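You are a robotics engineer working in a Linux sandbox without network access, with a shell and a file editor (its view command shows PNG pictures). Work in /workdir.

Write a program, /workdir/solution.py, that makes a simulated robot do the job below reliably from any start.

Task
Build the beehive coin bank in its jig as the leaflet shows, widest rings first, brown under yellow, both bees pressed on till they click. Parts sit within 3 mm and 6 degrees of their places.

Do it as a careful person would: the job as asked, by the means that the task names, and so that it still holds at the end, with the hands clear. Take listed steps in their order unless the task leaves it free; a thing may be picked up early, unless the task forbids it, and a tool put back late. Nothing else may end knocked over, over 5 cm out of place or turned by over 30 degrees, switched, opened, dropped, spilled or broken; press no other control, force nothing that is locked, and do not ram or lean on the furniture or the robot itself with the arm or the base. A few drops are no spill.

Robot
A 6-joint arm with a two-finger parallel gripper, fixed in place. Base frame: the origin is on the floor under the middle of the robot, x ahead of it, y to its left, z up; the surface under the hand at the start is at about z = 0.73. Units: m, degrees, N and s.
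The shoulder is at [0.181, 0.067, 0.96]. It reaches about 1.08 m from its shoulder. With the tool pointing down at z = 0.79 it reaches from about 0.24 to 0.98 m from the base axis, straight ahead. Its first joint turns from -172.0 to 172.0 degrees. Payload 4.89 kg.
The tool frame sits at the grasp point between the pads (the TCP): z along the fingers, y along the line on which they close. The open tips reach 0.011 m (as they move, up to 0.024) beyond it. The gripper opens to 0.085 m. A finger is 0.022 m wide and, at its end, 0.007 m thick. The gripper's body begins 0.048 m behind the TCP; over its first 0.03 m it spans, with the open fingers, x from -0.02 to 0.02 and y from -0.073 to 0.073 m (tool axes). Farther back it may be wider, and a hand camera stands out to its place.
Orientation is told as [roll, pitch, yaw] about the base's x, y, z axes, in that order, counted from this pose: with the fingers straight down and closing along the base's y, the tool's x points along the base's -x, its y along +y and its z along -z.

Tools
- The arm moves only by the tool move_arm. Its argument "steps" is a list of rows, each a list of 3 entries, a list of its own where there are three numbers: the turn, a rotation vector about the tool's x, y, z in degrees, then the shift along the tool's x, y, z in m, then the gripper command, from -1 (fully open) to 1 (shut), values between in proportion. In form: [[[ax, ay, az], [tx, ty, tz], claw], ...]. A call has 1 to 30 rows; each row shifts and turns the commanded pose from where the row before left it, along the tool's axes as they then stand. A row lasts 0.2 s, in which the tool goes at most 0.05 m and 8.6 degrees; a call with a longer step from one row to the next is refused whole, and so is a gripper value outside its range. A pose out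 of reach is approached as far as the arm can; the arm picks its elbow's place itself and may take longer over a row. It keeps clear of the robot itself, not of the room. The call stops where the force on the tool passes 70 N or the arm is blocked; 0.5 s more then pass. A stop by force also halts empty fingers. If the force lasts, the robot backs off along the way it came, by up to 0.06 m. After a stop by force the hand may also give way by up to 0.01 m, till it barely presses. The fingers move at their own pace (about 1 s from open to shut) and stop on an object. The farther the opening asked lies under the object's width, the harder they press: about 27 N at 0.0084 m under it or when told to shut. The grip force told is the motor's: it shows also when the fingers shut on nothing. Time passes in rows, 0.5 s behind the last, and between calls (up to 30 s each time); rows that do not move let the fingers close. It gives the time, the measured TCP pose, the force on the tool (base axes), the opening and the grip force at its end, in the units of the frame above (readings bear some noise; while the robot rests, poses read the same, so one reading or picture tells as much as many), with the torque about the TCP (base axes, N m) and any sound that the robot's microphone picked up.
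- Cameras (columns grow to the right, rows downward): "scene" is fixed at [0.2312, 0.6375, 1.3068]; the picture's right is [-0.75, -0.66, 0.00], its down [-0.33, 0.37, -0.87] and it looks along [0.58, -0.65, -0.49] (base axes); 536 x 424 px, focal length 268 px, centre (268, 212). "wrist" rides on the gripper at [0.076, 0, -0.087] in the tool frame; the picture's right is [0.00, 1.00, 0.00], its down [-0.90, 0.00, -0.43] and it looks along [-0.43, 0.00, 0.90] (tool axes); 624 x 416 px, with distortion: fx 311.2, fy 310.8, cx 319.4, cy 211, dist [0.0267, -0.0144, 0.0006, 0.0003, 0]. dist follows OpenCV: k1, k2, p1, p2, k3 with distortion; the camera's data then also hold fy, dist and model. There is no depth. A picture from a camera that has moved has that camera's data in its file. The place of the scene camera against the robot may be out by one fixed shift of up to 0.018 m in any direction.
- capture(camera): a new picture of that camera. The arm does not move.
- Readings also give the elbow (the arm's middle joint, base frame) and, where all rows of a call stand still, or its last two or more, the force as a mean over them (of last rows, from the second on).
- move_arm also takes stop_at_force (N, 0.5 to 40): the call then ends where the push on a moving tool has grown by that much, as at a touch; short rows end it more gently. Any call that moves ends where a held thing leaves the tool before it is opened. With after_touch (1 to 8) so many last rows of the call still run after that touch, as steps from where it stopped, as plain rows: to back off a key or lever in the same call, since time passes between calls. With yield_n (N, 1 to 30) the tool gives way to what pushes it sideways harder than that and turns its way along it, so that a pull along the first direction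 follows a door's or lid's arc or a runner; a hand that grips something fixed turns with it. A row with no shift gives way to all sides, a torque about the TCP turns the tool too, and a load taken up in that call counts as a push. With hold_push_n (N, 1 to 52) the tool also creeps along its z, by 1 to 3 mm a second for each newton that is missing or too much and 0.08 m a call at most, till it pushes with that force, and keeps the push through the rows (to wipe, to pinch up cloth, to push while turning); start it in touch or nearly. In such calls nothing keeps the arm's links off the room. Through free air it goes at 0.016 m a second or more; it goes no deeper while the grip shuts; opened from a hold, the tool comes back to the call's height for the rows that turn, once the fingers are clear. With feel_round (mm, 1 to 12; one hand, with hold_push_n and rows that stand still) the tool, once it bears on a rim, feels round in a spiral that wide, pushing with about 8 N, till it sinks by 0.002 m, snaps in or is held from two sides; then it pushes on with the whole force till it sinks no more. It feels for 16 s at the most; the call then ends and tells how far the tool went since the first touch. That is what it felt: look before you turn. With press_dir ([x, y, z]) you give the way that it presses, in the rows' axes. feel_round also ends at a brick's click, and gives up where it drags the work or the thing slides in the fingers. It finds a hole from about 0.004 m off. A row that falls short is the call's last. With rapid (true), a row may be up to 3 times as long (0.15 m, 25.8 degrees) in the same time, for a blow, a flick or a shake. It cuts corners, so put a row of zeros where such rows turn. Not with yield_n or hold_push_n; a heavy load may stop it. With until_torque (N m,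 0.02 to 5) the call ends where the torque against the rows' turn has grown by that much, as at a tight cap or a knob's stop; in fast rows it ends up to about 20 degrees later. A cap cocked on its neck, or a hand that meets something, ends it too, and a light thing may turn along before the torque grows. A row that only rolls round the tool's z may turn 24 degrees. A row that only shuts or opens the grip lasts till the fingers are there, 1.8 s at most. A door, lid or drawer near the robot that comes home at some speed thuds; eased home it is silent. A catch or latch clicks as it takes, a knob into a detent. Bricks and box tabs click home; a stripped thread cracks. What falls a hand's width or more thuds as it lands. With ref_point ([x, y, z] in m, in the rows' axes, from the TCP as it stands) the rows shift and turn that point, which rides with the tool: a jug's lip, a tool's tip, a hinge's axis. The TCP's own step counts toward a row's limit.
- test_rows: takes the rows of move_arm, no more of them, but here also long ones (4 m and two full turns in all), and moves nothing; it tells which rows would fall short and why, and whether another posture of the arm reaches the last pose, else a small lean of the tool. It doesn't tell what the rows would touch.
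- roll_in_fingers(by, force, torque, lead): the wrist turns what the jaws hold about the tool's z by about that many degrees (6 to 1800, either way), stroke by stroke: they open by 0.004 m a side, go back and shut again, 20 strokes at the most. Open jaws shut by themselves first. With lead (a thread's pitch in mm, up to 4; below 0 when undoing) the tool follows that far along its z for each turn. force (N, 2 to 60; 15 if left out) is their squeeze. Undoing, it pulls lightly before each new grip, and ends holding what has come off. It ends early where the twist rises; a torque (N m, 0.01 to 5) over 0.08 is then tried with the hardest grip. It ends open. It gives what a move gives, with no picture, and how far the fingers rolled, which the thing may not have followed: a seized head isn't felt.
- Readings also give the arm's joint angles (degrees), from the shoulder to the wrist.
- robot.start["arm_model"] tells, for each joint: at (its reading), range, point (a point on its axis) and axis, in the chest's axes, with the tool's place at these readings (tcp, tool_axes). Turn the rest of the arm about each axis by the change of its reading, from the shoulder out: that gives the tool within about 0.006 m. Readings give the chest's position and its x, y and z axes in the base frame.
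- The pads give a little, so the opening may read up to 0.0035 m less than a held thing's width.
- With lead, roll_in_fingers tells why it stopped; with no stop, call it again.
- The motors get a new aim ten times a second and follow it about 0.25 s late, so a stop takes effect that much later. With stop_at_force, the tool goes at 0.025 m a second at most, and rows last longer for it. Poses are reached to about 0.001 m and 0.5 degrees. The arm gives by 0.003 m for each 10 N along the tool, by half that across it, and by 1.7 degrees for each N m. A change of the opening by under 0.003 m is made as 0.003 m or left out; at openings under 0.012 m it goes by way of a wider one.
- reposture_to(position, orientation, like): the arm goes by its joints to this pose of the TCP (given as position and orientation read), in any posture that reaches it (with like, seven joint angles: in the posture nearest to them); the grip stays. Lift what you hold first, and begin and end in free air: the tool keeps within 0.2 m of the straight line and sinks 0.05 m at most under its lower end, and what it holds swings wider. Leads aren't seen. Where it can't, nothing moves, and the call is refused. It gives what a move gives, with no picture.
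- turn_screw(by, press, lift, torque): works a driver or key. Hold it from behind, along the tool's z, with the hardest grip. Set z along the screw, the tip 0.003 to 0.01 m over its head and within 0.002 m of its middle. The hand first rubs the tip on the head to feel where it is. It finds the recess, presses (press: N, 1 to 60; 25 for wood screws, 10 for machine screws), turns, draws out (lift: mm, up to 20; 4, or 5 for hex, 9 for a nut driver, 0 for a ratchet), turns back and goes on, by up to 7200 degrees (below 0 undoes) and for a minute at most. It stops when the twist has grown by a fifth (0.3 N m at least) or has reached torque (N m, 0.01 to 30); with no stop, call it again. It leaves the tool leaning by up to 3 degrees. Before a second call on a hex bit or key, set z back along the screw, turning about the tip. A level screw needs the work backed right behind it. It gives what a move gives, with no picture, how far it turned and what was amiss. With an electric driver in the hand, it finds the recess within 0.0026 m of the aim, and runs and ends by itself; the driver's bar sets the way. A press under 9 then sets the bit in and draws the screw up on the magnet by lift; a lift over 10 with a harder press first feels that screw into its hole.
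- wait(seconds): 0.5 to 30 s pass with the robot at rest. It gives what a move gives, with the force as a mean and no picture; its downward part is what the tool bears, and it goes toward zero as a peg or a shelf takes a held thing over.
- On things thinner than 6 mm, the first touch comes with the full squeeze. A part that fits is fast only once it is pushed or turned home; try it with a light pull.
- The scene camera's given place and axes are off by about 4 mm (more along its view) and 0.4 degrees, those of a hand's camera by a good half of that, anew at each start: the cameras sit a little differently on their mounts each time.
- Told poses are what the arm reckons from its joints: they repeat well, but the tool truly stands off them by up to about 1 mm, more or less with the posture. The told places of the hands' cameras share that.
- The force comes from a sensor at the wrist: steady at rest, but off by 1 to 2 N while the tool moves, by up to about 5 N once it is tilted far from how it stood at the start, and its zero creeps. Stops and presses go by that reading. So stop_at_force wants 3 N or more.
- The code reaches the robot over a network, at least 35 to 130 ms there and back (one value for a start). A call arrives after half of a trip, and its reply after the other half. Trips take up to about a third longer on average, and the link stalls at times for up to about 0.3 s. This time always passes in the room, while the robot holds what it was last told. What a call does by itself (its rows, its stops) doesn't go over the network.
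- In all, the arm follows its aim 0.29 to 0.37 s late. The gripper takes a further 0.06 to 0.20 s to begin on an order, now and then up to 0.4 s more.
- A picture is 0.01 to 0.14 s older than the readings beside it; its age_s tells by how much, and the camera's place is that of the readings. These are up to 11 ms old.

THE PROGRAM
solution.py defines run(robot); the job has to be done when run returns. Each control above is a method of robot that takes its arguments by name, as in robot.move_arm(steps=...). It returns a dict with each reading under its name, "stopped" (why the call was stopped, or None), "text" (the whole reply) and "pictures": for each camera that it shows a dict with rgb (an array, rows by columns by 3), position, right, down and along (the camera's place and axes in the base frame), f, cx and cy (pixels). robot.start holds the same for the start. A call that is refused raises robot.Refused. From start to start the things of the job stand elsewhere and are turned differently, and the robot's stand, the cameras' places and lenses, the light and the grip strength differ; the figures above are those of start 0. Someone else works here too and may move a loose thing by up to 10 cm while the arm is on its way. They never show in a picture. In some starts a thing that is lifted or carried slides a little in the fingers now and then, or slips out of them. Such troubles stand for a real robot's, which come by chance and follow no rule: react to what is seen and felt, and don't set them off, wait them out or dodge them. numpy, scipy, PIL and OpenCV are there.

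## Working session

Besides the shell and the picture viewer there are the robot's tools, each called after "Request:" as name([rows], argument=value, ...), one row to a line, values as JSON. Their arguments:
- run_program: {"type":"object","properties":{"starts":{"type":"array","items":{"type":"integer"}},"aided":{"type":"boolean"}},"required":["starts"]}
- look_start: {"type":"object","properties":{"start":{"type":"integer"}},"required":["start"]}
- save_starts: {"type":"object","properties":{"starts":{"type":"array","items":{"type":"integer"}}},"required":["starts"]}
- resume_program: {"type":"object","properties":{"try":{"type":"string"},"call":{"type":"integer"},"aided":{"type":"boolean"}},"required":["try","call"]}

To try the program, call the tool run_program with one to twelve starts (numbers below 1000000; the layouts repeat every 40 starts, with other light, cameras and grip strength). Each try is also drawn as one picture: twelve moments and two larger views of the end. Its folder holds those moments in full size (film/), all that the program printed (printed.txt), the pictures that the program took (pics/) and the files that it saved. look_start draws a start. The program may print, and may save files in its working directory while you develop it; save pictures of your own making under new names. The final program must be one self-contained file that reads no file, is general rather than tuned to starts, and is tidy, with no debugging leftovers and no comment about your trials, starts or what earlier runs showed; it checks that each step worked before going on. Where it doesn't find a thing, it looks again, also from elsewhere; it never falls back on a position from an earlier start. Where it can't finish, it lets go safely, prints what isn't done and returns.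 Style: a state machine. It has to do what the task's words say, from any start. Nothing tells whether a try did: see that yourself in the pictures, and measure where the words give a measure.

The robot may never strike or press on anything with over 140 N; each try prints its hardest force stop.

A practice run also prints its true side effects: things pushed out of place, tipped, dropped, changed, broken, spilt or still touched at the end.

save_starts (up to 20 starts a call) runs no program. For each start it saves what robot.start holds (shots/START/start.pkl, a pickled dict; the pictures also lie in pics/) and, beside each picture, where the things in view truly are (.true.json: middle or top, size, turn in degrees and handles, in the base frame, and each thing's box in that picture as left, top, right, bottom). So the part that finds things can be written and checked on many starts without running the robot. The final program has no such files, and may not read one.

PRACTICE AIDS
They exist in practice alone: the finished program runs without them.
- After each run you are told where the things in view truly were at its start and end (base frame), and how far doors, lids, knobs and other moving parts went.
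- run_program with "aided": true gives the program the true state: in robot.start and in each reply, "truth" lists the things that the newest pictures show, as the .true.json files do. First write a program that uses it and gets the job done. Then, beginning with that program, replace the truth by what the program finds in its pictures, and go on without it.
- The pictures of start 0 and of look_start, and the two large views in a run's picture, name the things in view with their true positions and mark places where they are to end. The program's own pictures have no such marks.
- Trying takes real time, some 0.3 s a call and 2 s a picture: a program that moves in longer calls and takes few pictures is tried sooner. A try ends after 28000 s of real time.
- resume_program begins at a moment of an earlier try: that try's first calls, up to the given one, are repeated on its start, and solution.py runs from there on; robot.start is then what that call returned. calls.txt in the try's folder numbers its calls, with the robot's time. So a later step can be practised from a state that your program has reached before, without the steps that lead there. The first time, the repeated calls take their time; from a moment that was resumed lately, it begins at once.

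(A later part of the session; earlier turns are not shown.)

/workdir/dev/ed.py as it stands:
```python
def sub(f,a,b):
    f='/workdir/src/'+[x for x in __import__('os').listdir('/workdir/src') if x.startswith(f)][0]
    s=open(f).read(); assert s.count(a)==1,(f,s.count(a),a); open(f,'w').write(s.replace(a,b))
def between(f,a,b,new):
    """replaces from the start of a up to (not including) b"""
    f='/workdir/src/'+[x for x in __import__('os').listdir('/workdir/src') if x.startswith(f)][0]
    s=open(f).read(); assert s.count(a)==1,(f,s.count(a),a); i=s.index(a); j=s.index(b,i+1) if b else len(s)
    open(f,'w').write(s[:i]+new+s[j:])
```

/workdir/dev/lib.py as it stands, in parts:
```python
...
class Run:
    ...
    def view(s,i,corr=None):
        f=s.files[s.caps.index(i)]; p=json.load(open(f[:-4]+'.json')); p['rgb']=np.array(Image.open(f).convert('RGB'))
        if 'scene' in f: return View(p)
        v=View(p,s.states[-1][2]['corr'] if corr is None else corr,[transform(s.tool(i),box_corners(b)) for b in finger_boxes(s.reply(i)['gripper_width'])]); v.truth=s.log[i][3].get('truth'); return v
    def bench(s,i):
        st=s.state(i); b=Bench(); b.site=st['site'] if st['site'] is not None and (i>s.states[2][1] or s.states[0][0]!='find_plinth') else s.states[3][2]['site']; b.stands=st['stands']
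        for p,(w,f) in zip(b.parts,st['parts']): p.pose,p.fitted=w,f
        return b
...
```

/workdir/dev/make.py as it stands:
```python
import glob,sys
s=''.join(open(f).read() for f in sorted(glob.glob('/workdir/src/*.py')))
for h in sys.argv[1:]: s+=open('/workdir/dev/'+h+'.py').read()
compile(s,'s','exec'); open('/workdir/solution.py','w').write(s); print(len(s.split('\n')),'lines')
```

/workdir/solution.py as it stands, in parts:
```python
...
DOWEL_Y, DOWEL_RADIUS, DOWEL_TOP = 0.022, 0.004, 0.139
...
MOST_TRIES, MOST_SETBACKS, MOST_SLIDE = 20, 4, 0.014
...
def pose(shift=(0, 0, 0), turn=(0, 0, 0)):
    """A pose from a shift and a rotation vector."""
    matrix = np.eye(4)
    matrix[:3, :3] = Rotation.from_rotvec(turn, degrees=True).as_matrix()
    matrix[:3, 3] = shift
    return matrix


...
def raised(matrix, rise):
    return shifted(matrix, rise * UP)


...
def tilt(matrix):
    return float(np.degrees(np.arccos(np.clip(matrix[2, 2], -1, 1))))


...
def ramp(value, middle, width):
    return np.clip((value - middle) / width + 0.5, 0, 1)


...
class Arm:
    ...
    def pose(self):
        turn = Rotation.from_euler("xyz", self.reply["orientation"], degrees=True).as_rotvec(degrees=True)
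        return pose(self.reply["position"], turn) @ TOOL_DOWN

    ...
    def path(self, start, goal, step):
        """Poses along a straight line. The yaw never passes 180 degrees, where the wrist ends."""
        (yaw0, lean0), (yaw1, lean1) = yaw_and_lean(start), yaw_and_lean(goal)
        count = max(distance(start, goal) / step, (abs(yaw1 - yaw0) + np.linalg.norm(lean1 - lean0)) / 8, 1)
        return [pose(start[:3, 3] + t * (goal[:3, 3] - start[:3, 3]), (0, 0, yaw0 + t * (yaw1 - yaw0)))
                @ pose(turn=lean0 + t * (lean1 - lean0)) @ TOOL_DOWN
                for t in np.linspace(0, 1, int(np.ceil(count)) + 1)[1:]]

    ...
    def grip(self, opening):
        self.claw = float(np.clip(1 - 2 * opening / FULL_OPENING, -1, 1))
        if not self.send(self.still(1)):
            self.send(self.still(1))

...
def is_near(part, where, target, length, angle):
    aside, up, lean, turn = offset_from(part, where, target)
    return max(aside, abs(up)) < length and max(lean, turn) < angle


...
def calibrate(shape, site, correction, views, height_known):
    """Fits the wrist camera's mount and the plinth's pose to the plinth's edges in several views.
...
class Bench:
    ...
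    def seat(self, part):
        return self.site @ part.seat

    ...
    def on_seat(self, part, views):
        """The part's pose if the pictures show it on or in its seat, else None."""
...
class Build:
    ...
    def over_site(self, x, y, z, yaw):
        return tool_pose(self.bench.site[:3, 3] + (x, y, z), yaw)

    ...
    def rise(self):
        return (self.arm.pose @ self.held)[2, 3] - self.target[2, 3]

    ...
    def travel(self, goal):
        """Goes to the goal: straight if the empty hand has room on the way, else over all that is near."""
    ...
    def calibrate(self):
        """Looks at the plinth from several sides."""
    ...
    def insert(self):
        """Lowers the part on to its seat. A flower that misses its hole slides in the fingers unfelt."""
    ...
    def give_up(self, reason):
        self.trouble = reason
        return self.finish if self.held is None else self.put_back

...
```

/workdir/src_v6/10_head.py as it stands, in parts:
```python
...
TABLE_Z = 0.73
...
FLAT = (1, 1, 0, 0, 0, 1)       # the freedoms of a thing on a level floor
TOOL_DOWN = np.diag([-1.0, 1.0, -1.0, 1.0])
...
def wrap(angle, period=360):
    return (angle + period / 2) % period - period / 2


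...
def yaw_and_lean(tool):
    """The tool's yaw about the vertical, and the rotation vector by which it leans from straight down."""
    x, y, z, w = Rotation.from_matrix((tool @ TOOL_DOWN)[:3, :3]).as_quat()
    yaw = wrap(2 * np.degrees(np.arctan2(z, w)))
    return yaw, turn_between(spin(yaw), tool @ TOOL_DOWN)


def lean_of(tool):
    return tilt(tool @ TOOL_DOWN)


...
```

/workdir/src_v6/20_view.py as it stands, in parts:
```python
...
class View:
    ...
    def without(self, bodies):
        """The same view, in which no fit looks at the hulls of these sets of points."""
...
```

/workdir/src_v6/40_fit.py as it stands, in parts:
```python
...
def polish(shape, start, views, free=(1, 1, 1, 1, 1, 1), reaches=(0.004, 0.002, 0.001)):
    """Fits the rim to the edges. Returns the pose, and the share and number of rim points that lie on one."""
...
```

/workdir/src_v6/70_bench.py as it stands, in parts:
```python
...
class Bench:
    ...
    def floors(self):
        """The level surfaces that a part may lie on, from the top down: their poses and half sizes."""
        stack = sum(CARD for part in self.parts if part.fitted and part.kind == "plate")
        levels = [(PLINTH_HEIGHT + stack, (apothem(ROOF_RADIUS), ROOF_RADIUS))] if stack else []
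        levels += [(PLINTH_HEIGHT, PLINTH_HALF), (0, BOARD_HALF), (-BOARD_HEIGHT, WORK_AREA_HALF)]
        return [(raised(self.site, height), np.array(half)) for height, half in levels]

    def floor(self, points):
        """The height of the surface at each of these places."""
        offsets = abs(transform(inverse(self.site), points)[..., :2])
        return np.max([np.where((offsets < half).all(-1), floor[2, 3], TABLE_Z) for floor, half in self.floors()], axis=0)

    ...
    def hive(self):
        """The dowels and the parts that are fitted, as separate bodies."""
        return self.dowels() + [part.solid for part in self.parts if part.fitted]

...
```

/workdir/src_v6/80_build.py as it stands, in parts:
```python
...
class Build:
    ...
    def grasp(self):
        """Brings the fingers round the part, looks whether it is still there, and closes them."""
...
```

View /tmp/a.png

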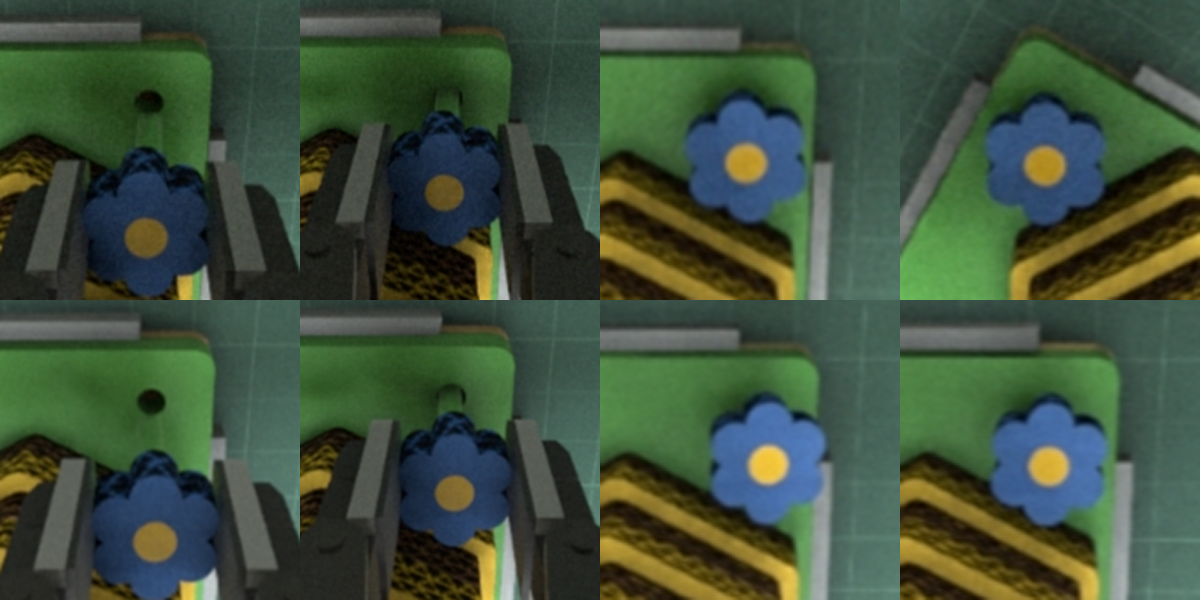

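```bash
cd /workdir && python3 - <<'E'
import sys; sys.path.insert(0,'dev')
from ed import sub
sub('10', "MOST_TRIES, MOST_SETBACKS, MOST_SLIDE = 20, 4, 0.014\n", "MOST_TRIES, MOST_SETBACKS, MOST_SLIDE = 30, 4, 0.014\n")
sub('80', '''            except self.arm.robot.Refused as refusal:
                state = None if self.trouble else self.give_up(f"a call was refused ({refusal})")
''', '''            except (self.arm.robot.Refused, ValueError) as error:
                state = None if self.trouble else self.give_up(f"the step {state.__name__} failed ({error})")
''')
sub('80', '''    def rise(self):
        return (self.arm.pose @ self.held)[2, 3] - self.target[2, 3]
''', '''    def rise(self):
        return (self.arm.pose @ self.held)[2, 3] - self.target[2, 3]

    def out_of_tries(self):
        """Counts one more try on the part."""
        self.part.tries += 1
        return self.part.tries > MOST_TRIES
''')
sub('80', '''        part.tries += 1
        if part.tries > MOST_TRIES:
            return self.give_up(f"the {part.name} could not be fitted")
''', '''        if self.out_of_tries():
            return self.give_up(f"the {part.name} could not be fitted")
''')
sub('80', '''        arm, bench, part, views = self.arm, self.bench, self.part, []
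        x, y = (0, 0) if part.pose is None else np.clip(part.pose[:2, 3] - bench.site[:2, 3], (-0.3, -0.3), (-0.02, 0.3))
''', '''        arm, bench, part, views = self.arm, self.bench, self.part, []
        if self.out_of_tries():
            return self.give_up(f"the {part.name} could not be fitted")
        x, y = (0, 0) if part.pose is None else np.clip((part.pose - bench.site)[:2, 3], -0.3, (-0.02, 0.3))
''')
sub('80', '''            if bench.on_seat(part, views[:3]) is not None:
                return self.verify
''', '''            if bench.on_seat(part, views[:3]) is not None:
                self.travel(self.over_site(*(bench.seat(part) - bench.site)[:2, 3], DOWEL_TOP + 0.05, part.yaw))
                return self.verify
''')
sub('80', '''        part.tries += 1
        arm.grip(0.04)
        return self.verify if part.tries <= MOST_TRIES else self.give_up(f"the {part.name} does not click")
''', '''        arm.grip(0.04)
        return self.give_up(f"the {part.name} does not click") if self.out_of_tries() else self.verify
''')
sub('80', "is_near(part, where, bench.seat(part), 0.0025, 5)", "is_near(part, where, bench.seat(part), 0.0025, 4)")
sub('80', '''        arm.correction, bench.site, _ = calibrate(bench.plinth, raised(bench.site, error), arm.correction, self.views, True)
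''', '''        site = raised(bench.site, error)
        arm.correction, bench.site, _ = calibrate(bench.plinth, site, arm.correction, self.views, True)
''')
sub('40', '''        yaws = np.arange(0, 360, 20 if size > 0.02 else 12) if 1 < tilt(rest) < 179 else np.arange(-90, 90, 12 if size > 0.02 else 45)
        for yaw in yaws:
''', '''        level_step, tipped_step = (12, 20) if size > 0.02 else (45, 12)
        for yaw in range(0, 360, tipped_step) if 1 < tilt(rest) < 179 else range(-90, 90, level_step):
''')
sub('30', '''    wings = np.array([(0, side * y, z) for side in (-1, 1) for y, z in ((0.009, 0.0245), (0.0115, 0.024), (0.012, 0.021))])
''', '''    wing = ((0.009, 0.0245), (0.0115, 0.024), (0.012, 0.021))
    wings = np.array([(0, side * y, z) for side in (-1, 1) for y, z in wing])
''')
sub('20', "ramp(brightness, least, 0.45 * least))\n\n", "ramp(brightness, least, 0.45 * least))\n")
E
python3 dev/make.py && awk 'length > 120 {print FNR": "length": "$0}' solution.py; python3 - <<'E'
import ast,re,collections
s=open('/workdir/solution.py').read(); t=ast.parse(s)
names=collections.Counter(re.findall(r'[A-Za-z_]\w*',s))
for n in ast.walk(t):
    if isinstance(n,(ast.FunctionDef,ast.ClassDef)) and names[n.name]<2: print('unused def',n.name)
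    if isinstance(n,ast.Name) and isinstance(n.ctx,ast.Store) and names[n.id]<2: print('unused name',n.id)
    if isinstance(n,ast.Attribute) and isinstance(n.ctx,ast.Store) and names[n.attr]<2: print('unused attr',n.attr)
    if isinstance(n,ast.FunctionDef):
        st={x.id for x in ast.walk(n) if isinstance(x,ast.Name) and isinstance(x.ctx,ast.Store)}|{a.arg for a in n.args.args}
        ld={x.id for x in ast.walk(n) if isinstance(x,ast.Name) and isinstance(x.ctx,ast.Load)}
        if st-ld-{'_','self'}: print('unused local',n.name,st-ld-{'_'})
print(re.findall(r'\n\n\n\n',s))
for c in re.findall(r'"(green|yellow|amber|brown|orange|stem|pink|blue|dusky pink|dusky blue|black|pale)"',s)[:0]: pass
E
python3 -m pyflakes solution.py 2>&1 | head
```

```text
1468 lines
904: 122:         return np.max([np.where((offsets < half).all(-1), floor[2, 3], TABLE_Z) for floor, half in self.floors()], axis=0)
951: 121:         where, share, hits = polish(self.plinth, self.site, [view.without(self.hive() + [hidden])], FLAT, (0.002, 0.001))
1103: 121:                 tightness = 8 * (1 + grasp.failures) * max(0.001 - room, 0) + 0.2 * (0.016 + grasp.width - grasp.opening)
1105: 121:                 cost = way.detour + 0.001 * index / len(way.grasps) + 0.003 * grasp.failures + tightness + 1e-5 * stretch
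unused local yaw_and_lean {'y', 'x'}
[]
python3.13: No module named pyflakes
```

```bash
cd /workdir && python3 - <<'E'
import sys; sys.path.insert(0,'dev')
from ed import sub
sub('70', '''        return np.max([np.where((offsets < half).all(-1), floor[2, 3], TABLE_Z) for floor, half in self.floors()], axis=0)
''', '''        heights = [np.where((offsets < half).all(-1), floor[2, 3], TABLE_Z) for floor, half in self.floors()]
        return np.max(heights, axis=0)
''')
sub('70', '''        where, share, hits = polish(self.plinth, self.site, [view.without(self.hive() + [hidden])], FLAT, (0.002, 0.001))
''', '''        view = view.without(self.hive() + [hidden])
        where, share, hits = polish(self.plinth, self.site, [view], FLAT, (0.002, 0.001))
''')
sub('80', '''                tightness = 8 * (1 + grasp.failures) * max(0.001 - room, 0) + 0.2 * (0.016 + grasp.width - grasp.opening)
                stretch = 2 * lean_of(tool) + abs(yaw_and_lean(tool)[0] - part.yaw) + 1000 * (tool - part.pose)[0, 3]
                cost = way.detour + 0.001 * index / len(way.grasps) + 0.003 * grasp.failures + tightness + 1e-5 * stretch
''', '''                rank = way.detour + 0.001 * index / len(way.grasps) + 0.003 * grasp.failures
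                risk = 8 * (1 + grasp.failures) * max(0.001 - room, 0) + 0.2 * (0.016 + grasp.width - grasp.opening)
                strain = 2 * lean_of(tool) + abs(yaw_and_lean(tool)[0] - part.yaw) + 1000 * (tool - part.pose)[0, 3]
                cost = rank + risk + 1e-5 * strain
''')
sub('10', '''    x, y, z, w = Rotation.from_matrix((tool @ TOOL_DOWN)[:3, :3]).as_quat()
    yaw = wrap(2 * np.degrees(np.arctan2(z, w)))
''', '''    quaternion = Rotation.from_matrix((tool @ TOOL_DOWN)[:3, :3]).as_quat()
    yaw = wrap(2 * np.degrees(np.arctan2(*quaternion[2:])))
''')
E
cat dev/resume.py; cat dev/x4.py; cat dev/drop.py; cat dev/x2.py dev/x3.py
```

```text
# resume.py DIR state:part k [DIR state:part k ...]
import pickle,sys
A=sys.argv[1:]; out=[]
for d,sp,k in zip(A[::3],A[1::3],A[2::3]):
    sn,pn=sp.split(':'); k=int(k)
    S=[(n,i,b) for n,i,b in pickle.load(open(d+'/states.pkl','rb')) if n==sn and (pickle.loads(b)['part'] or '').startswith(pn)]
    n,i,b=S[k]; L=pickle.load(open(d+'/log.pkl','rb'))
    claw=[e[2]['steps'][-1][2] for e in L[:i] if e[0]=='move_arm'][-1]
    j=max(k for k in range(i) if L[k][0]=='move_arm'); C=[l.split() for l in open(d+'/calls.txt')]
    c=min((c for c in C if c[3]=='move_arm'),key=lambda c:abs(float(c[1])-L[j][3]['clock'])); print(d,'call',int(c[0])+i-1-j)
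    out.append((L[j][3]['position'],L[j][3]['clock'],(n,b,claw)))
open('/workdir/dev/state.py','w').write(f"\nSTATES={out!r}\n")

MOST_TRIES=10
def AFTER(spy,b,name,state):
    return None if name=='verify' and b.part.fitted else state

# ---- injected drops
RNG=None; DROPS={}; SEED=0; WHEN=('carry',); LATE=0
def INJECT(spy,name,kw):
    global RNG
    b=spy.build; st,_,pn=spy.tag.partition(':')
    if RNG is None: RNG=np.random.default_rng(SEED+int(b.arm.reply['joint angles'][0]*10)%1000+int(b.arm.reply['clock']*10))
    if name!='move_arm' or b.held is None or st not in WHEN or DROPS.get(pn,0)<=0 or b.way.rests: return None
    rows=kw['steps']
    if st=='carry' and 'stop_at_force' in kw: return None
    DROPS[pn]-=1
    k=int(RNG.integers(min(max(3,int(LATE*len(rows))),len(rows)-1),len(rows))); claw=rows[0][2]; op=float(max(1-(b.grip.width+0.012)/0.0425,-1))
    r=spy._r.move_arm(steps=(rows[:k]+[[a,t,op] for a,t,_ in rows[k:k+2]]+[[[0,0,0],[0,0,0],op]]*2)[:30])
    r=dict(spy._r.move_arm(steps=[[[0,0,0],[0,0,0],claw]])); r['stopped']='row 1: the held thing left the tool'
    b.part.tries=0; spy.dropped=True
    return r

DROPS={'pink flower':1,'blue flower':1,'right bee':1,'left bee':1}; SEED=11; LATE=0.15; MOST_TRIES=10

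DROPS={p.name:1 for p in parts_in_order() if p.kind=='plate'}; LATE=0.6; SEED=5
def AFTER(spy,b,name,state):
    if name=='next_part' and b.part and b.part.kind!='plate': return None
    return state
```

```bash
cd /workdir && cat > dev/x5.py <<'E'

STATES=[(p,c,('search',s[1],s[2])) for p,c,s in STATES]
E
python3 dev/resume.py runs/040_start70 "verify:blue flower" 0 runs/040_start72 "verify:pink flower" 0 runs/040_start73 "verify:narrowest yellow" 0 runs/040_start74 "verify:left bee" 0 && python3 dev/make.py hook state x4 x5
```

```text
runs/040_start70 call 229
runs/040_start72 call 218
runs/040_start73 call 142
runs/040_start74 call 190
1531 lines
```

Request:
resume_program(try="040_start70", call=229)

```text
start 70: the program ran to its end; ended at 431 s after 10 calls; force stops 0; side effects: none; picture: runs/041_start70/film.png
truly, at the start (base frame, m): widest brown ring middle [0.785, -0.333, 0.756], turned -90.0 degrees; widest yellow ring middle [0.785, 0.233, 0.756], turned -90.0 degrees; wide brown ring middle [0.848, 0.122, 0.756], turned -90.0 degrees; wide yellow ring middle [0.848, -0.222, 0.756], turned -90.0 degrees; narrow brown ring middle [0.7, -0.222, 0.756], turned -90.0 degrees; narrow yellow ring middle [0.7, 0.122, 0.756], turned -90.0 degrees; narrowest brown ring middle [0.64, 0.233, 0.756], turned -90.0 degrees; narrowest yellow ring middle [0.64, -0.333, 0.756], turned -90.0 degrees; slotted hive roof middle [0.622, -0.05, 0.756], turned -90.0 degrees; pink card flower middle [0.855, -0.095, 0.776], turned -90.0 degrees; blue card flower middle [0.855, -0.005, 0.776], turned -90.0 degrees; bee cap middle [0.622, 0.032, 0.763], turned -90.0 degrees; bee cap middle [0.622, -0.132, 0.763], turned -90.0 degrees
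truly, at the end (base frame, m): widest brown ring middle [0.741, -0.051, 0.774], turned -90.0 degrees; widest yellow ring middle [0.741, -0.051, 0.786], turned -90.0 degrees; wide brown ring middle [0.741, -0.051, 0.798], turned -90.0 degrees; wide yellow ring middle [0.741, -0.05, 0.81], turned -90.0 degrees; narrow brown ring middle [0.74, -0.05, 0.822], turned -90.0 degrees; narrow yellow ring middle [0.74, -0.05, 0.834], turned -90.0 degrees; narrowest brown ring middle [0.74, -0.05, 0.846], turned -90.0 degrees; narrowest yellow ring middle [0.74, -0.05, 0.858], turned -90.0 degrees; slotted hive roof middle [0.74, -0.05, 0.87], turned -90.0 degrees; pink card flower middle [0.705, 0.018, 0.782], turned -90.0 degrees; blue card flower middle [0.705, -0.119, 0.782], turned -90.0 degrees; bee cap middle [0.74, -0.028, 0.891], turned -90.0 degrees; bee cap middle [0.74, -0.072, 0.891], turned -90.0 degrees; hive plinth middle [0.74, -0.05, 0.82], turned -90.0 degrees; beehive board middle [0.74, -0.05, 0.747], turned -90.0 degrees; beehive leaflet middle [1.013, -0.022, 0.863], turned -88.0 degrees
last: sea ver None []
```

Request:
resume_program(try="040_start72", call=218)

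```text
start 72: the program ran to its end; ended at 430 s after 10 calls; force stops 0; side effects: none; picture: runs/042_start72/film.png
truly, at the start (base frame, m): widest brown ring middle [0.835, -0.233, 0.756], turned -90.0 degrees; widest yellow ring middle [0.835, 0.333, 0.756], turned -90.0 degrees; wide brown ring middle [0.898, 0.222, 0.756], turned -90.0 degrees; wide yellow ring middle [0.898, -0.122, 0.756], turned -90.0 degrees; narrow brown ring middle [0.75, -0.122, 0.756], turned -90.0 degrees; narrow yellow ring middle [0.75, 0.222, 0.756], turned -90.0 degrees; narrowest brown ring middle [0.69, 0.333, 0.756], turned -90.0 degrees; narrowest yellow ring middle [0.69, -0.233, 0.756], turned -90.0 degrees; slotted hive roof middle [0.672, 0.05, 0.756], turned -90.0 degrees; pink card flower middle [0.905, 0.005, 0.776], turned -90.0 degrees; blue card flower middle [0.905, 0.095, 0.776], turned -90.0 degrees; bee cap middle [0.672, 0.132, 0.763], turned -90.0 degrees; bee cap middle [0.672, -0.032, 0.763], turned -90.0 degrees
truly, at the end (base frame, m): widest brown ring middle [0.79, 0.05, 0.774], turned -89.0 degrees; widest yellow ring middle [0.79, 0.049, 0.786], turned -90.0 degrees; wide brown ring middle [0.79, 0.049, 0.798], turned -89.0 degrees; wide yellow ring middle [0.79, 0.05, 0.81], turned -89.0 degrees; narrow brown ring middle [0.79, 0.05, 0.822], turned -89.0 degrees; narrow yellow ring middle [0.79, 0.05, 0.834], turned -89.0 degrees; narrowest brown ring middle [0.79, 0.05, 0.846], turned -89.0 degrees; narrowest yellow ring middle [0.79, 0.05, 0.858], turned -90.0 degrees; slotted hive roof middle [0.79, 0.049, 0.87], turned -90.0 degrees; pink card flower middle [0.753, 0.118, 0.782], turned -90.0 degrees; blue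 card flower middle [0.905, 0.095, 0.776], turned -90.0 degrees; bee cap middle [0.79, 0.072, 0.891], turned -90.0 degrees; bee cap middle [0.79, 0.028, 0.891], turned -90.0 degrees; hive plinth middle [0.79, 0.05, 0.82], turned -90.0 degrees; beehive board middle [0.79, 0.05, 0.747], turned -90.0 degrees; beehive leaflet middle [1.058, 0.041, 0.863], turned -91.0 degrees
last: sea ver None ['blue flower']
```

Request:
resume_program(try="040_start73", call=142)

```text
start 73: the program ran to its end; ended at 272 s after 10 calls; force stops 0; side effects: none; picture: runs/043_start73/film.png
truly, at the start (base frame, m): widest brown ring middle [0.835, -0.233, 0.756], turned -90.0 degrees; widest yellow ring middle [0.835, 0.333, 0.756], turned -90.0 degrees; wide brown ring middle [0.898, 0.222, 0.756], turned -90.0 degrees; wide yellow ring middle [0.898, -0.122, 0.756], turned -90.0 degrees; narrow brown ring middle [0.75, -0.122, 0.756], turned -90.0 degrees; narrow yellow ring middle [0.75, 0.222, 0.756], turned -90.0 degrees; narrowest brown ring middle [0.69, 0.333, 0.756], turned -90.0 degrees; narrowest yellow ring middle [0.69, -0.233, 0.756], turned -90.0 degrees; slotted hive roof middle [0.672, 0.05, 0.756], turned -90.0 degrees; pink card flower middle [0.905, 0.005, 0.776], turned -90.0 degrees; blue card flower middle [0.905, 0.095, 0.776], turned -90.0 degrees; bee cap middle [0.672, 0.132, 0.763], turned -90.0 degrees; bee cap middle [0.672, -0.032, 0.763], turned -90.0 degrees
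truly, at the end (base frame, m): widest brown ring middle [0.79, 0.049, 0.774], turned -90.0 degrees; widest yellow ring middle [0.79, 0.049, 0.786], turned -90.0 degrees; wide brown ring middle [0.791, 0.05, 0.798], turned -90.0 degrees; wide yellow ring middle [0.791, 0.05, 0.81], turned -90.0 degrees; narrow brown ring middle [0.79, 0.049, 0.822], turned -90.0 degrees; narrow yellow ring middle [0.791, 0.05, 0.834], turned -90.0 degrees; narrowest brown ring middle [0.791, 0.05, 0.846], turned -90.0 degrees; narrowest yellow ring middle [0.791, 0.049, 0.858], turned -90.0 degrees; slotted hive roof middle [0.672, 0.05, 0.756], turned -90.0 degrees; pink card flower middle [0.905, 0.005, 0.776], turned -90.0 degrees; blue card flower middle [0.905, 0.095, 0.776], turned -90.0 degrees; bee cap middle [0.672, 0.132, 0.763], turned -90.0 degrees; bee cap middle [0.672, -0.032, 0.763], turned -90.0 degrees; hive plinth middle [0.79, 0.05, 0.82], turned -90.0 degrees; beehive board middle [0.79, 0.05, 0.747], turned -90.0 degrees; beehive leaflet middle [1.064, 0.034, 0.863], turned -92.0 degrees
last: sea ver None ['roof']
```

Request:
resume_program(try="040_start74", call=190)

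```text
start 74: the program ran to its end; ended at 369 s after 18 calls; force stops 0; side effects: none; picture: runs/044_start74/film.png
truly, at the start (base frame, m): widest brown ring middle [0.885, -0.233, 0.756], turned -90.0 degrees; widest yellow ring middle [0.885, 0.333, 0.756], turned -90.0 degrees; wide brown ring middle [0.948, 0.222, 0.756], turned -90.0 degrees; wide yellow ring middle [0.948, -0.122, 0.756], turned -90.0 degrees; narrow brown ring middle [0.8, -0.122, 0.756], turned -90.0 degrees; narrow yellow ring middle [0.8, 0.222, 0.756], turned -90.0 degrees; narrowest brown ring middle [0.74, 0.333, 0.756], turned -90.0 degrees; narrowest yellow ring middle [0.74, -0.233, 0.756], turned -90.0 degrees; slotted hive roof middle [0.722, 0.05, 0.756], turned -90.0 degrees; pink card flower middle [0.955, 0.005, 0.776], turned -90.0 degrees; blue card flower middle [0.955, 0.095, 0.776], turned -90.0 degrees; bee cap middle [0.722, 0.132, 0.763], turned -90.0 degrees; bee cap middle [0.722, -0.032, 0.763], turned -90.0 degrees; hive plinth middle [0.84, 0.05, 0.82], turned -90.0 degrees; beehive board middle [0.84, 0.05, 0.747], turned -90.0 degrees
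truly, at the end (base frame, m): widest brown ring middle [0.84, 0.051, 0.774], turned -90.0 degrees; widest yellow ring middle [0.841, 0.051, 0.786], turned -91.0 degrees; wide brown ring middle [0.84, 0.051, 0.798], turned -90.0 degrees; wide yellow ring middle [0.84, 0.05, 0.81], turned -90.0 degrees; narrow brown ring middle [0.841, 0.05, 0.822], turned -90.0 degrees; narrow yellow ring middle [0.841, 0.051, 0.834], turned -90.0 degrees; narrowest brown ring middle [0.84, 0.05, 0.846], turned -90.0 degrees; narrowest yellow ring middle [0.84, 0.051, 0.858], turned -90.0 degrees; slotted hive roof middle [0.84, 0.051, 0.87], turned -90.0 degrees; pink card flower middle [0.955, 0.005, 0.776], turned -90.0 degrees; blue card flower middle [0.955, 0.095, 0.776], turned -90.0 degrees; bee cap middle [0.84, 0.072, 0.891], turned -89.0 degrees; bee cap middle [0.84, 0.028, 0.891], turned -90.0 degrees; hive plinth middle [0.84, 0.05, 0.82], turned -90.0 degrees; beehive board middle [0.84, 0.05, 0.747], turned -90.0 degrees; beehive leaflet middle [1.105, 0.05, 0.863], turned -90.0 degrees
last: sea ver pre ver None ['pink flower']
```

```bash
cd /workdir && python3 dev/make.py && cp solution.py solution_v7_clean.py && rm -rf src_v6 && cp -r src src_v7; grep -nE "open\(|pickle|truth|print\(|import " solution.py; awk 'length > 120' solution.py | wc -l; tail -5 solution.py
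```

```text
1471 lines
7:from copy import copy
8:from dataclasses import dataclass, field
10:import cv2
11:import numpy as np
12:from scipy.ndimage import gaussian_filter1d, uniform_filter1d
13:from scipy.optimize import least_squares
14:from scipy.spatial import cKDTree
15:from scipy.spatial.transform import Rotation
1068:        print(f"Not done, as {self.trouble}: {', '.join(missing)}." if missing else "The beehive is built.")
0
            arm.move_over(self.over_site(-0.22, 0, 0.26, yaw_and_lean(arm.aim)[0]), self.bench.site[2, 3] + 0.22)


def run(robot):
    Build(robot).run()
```

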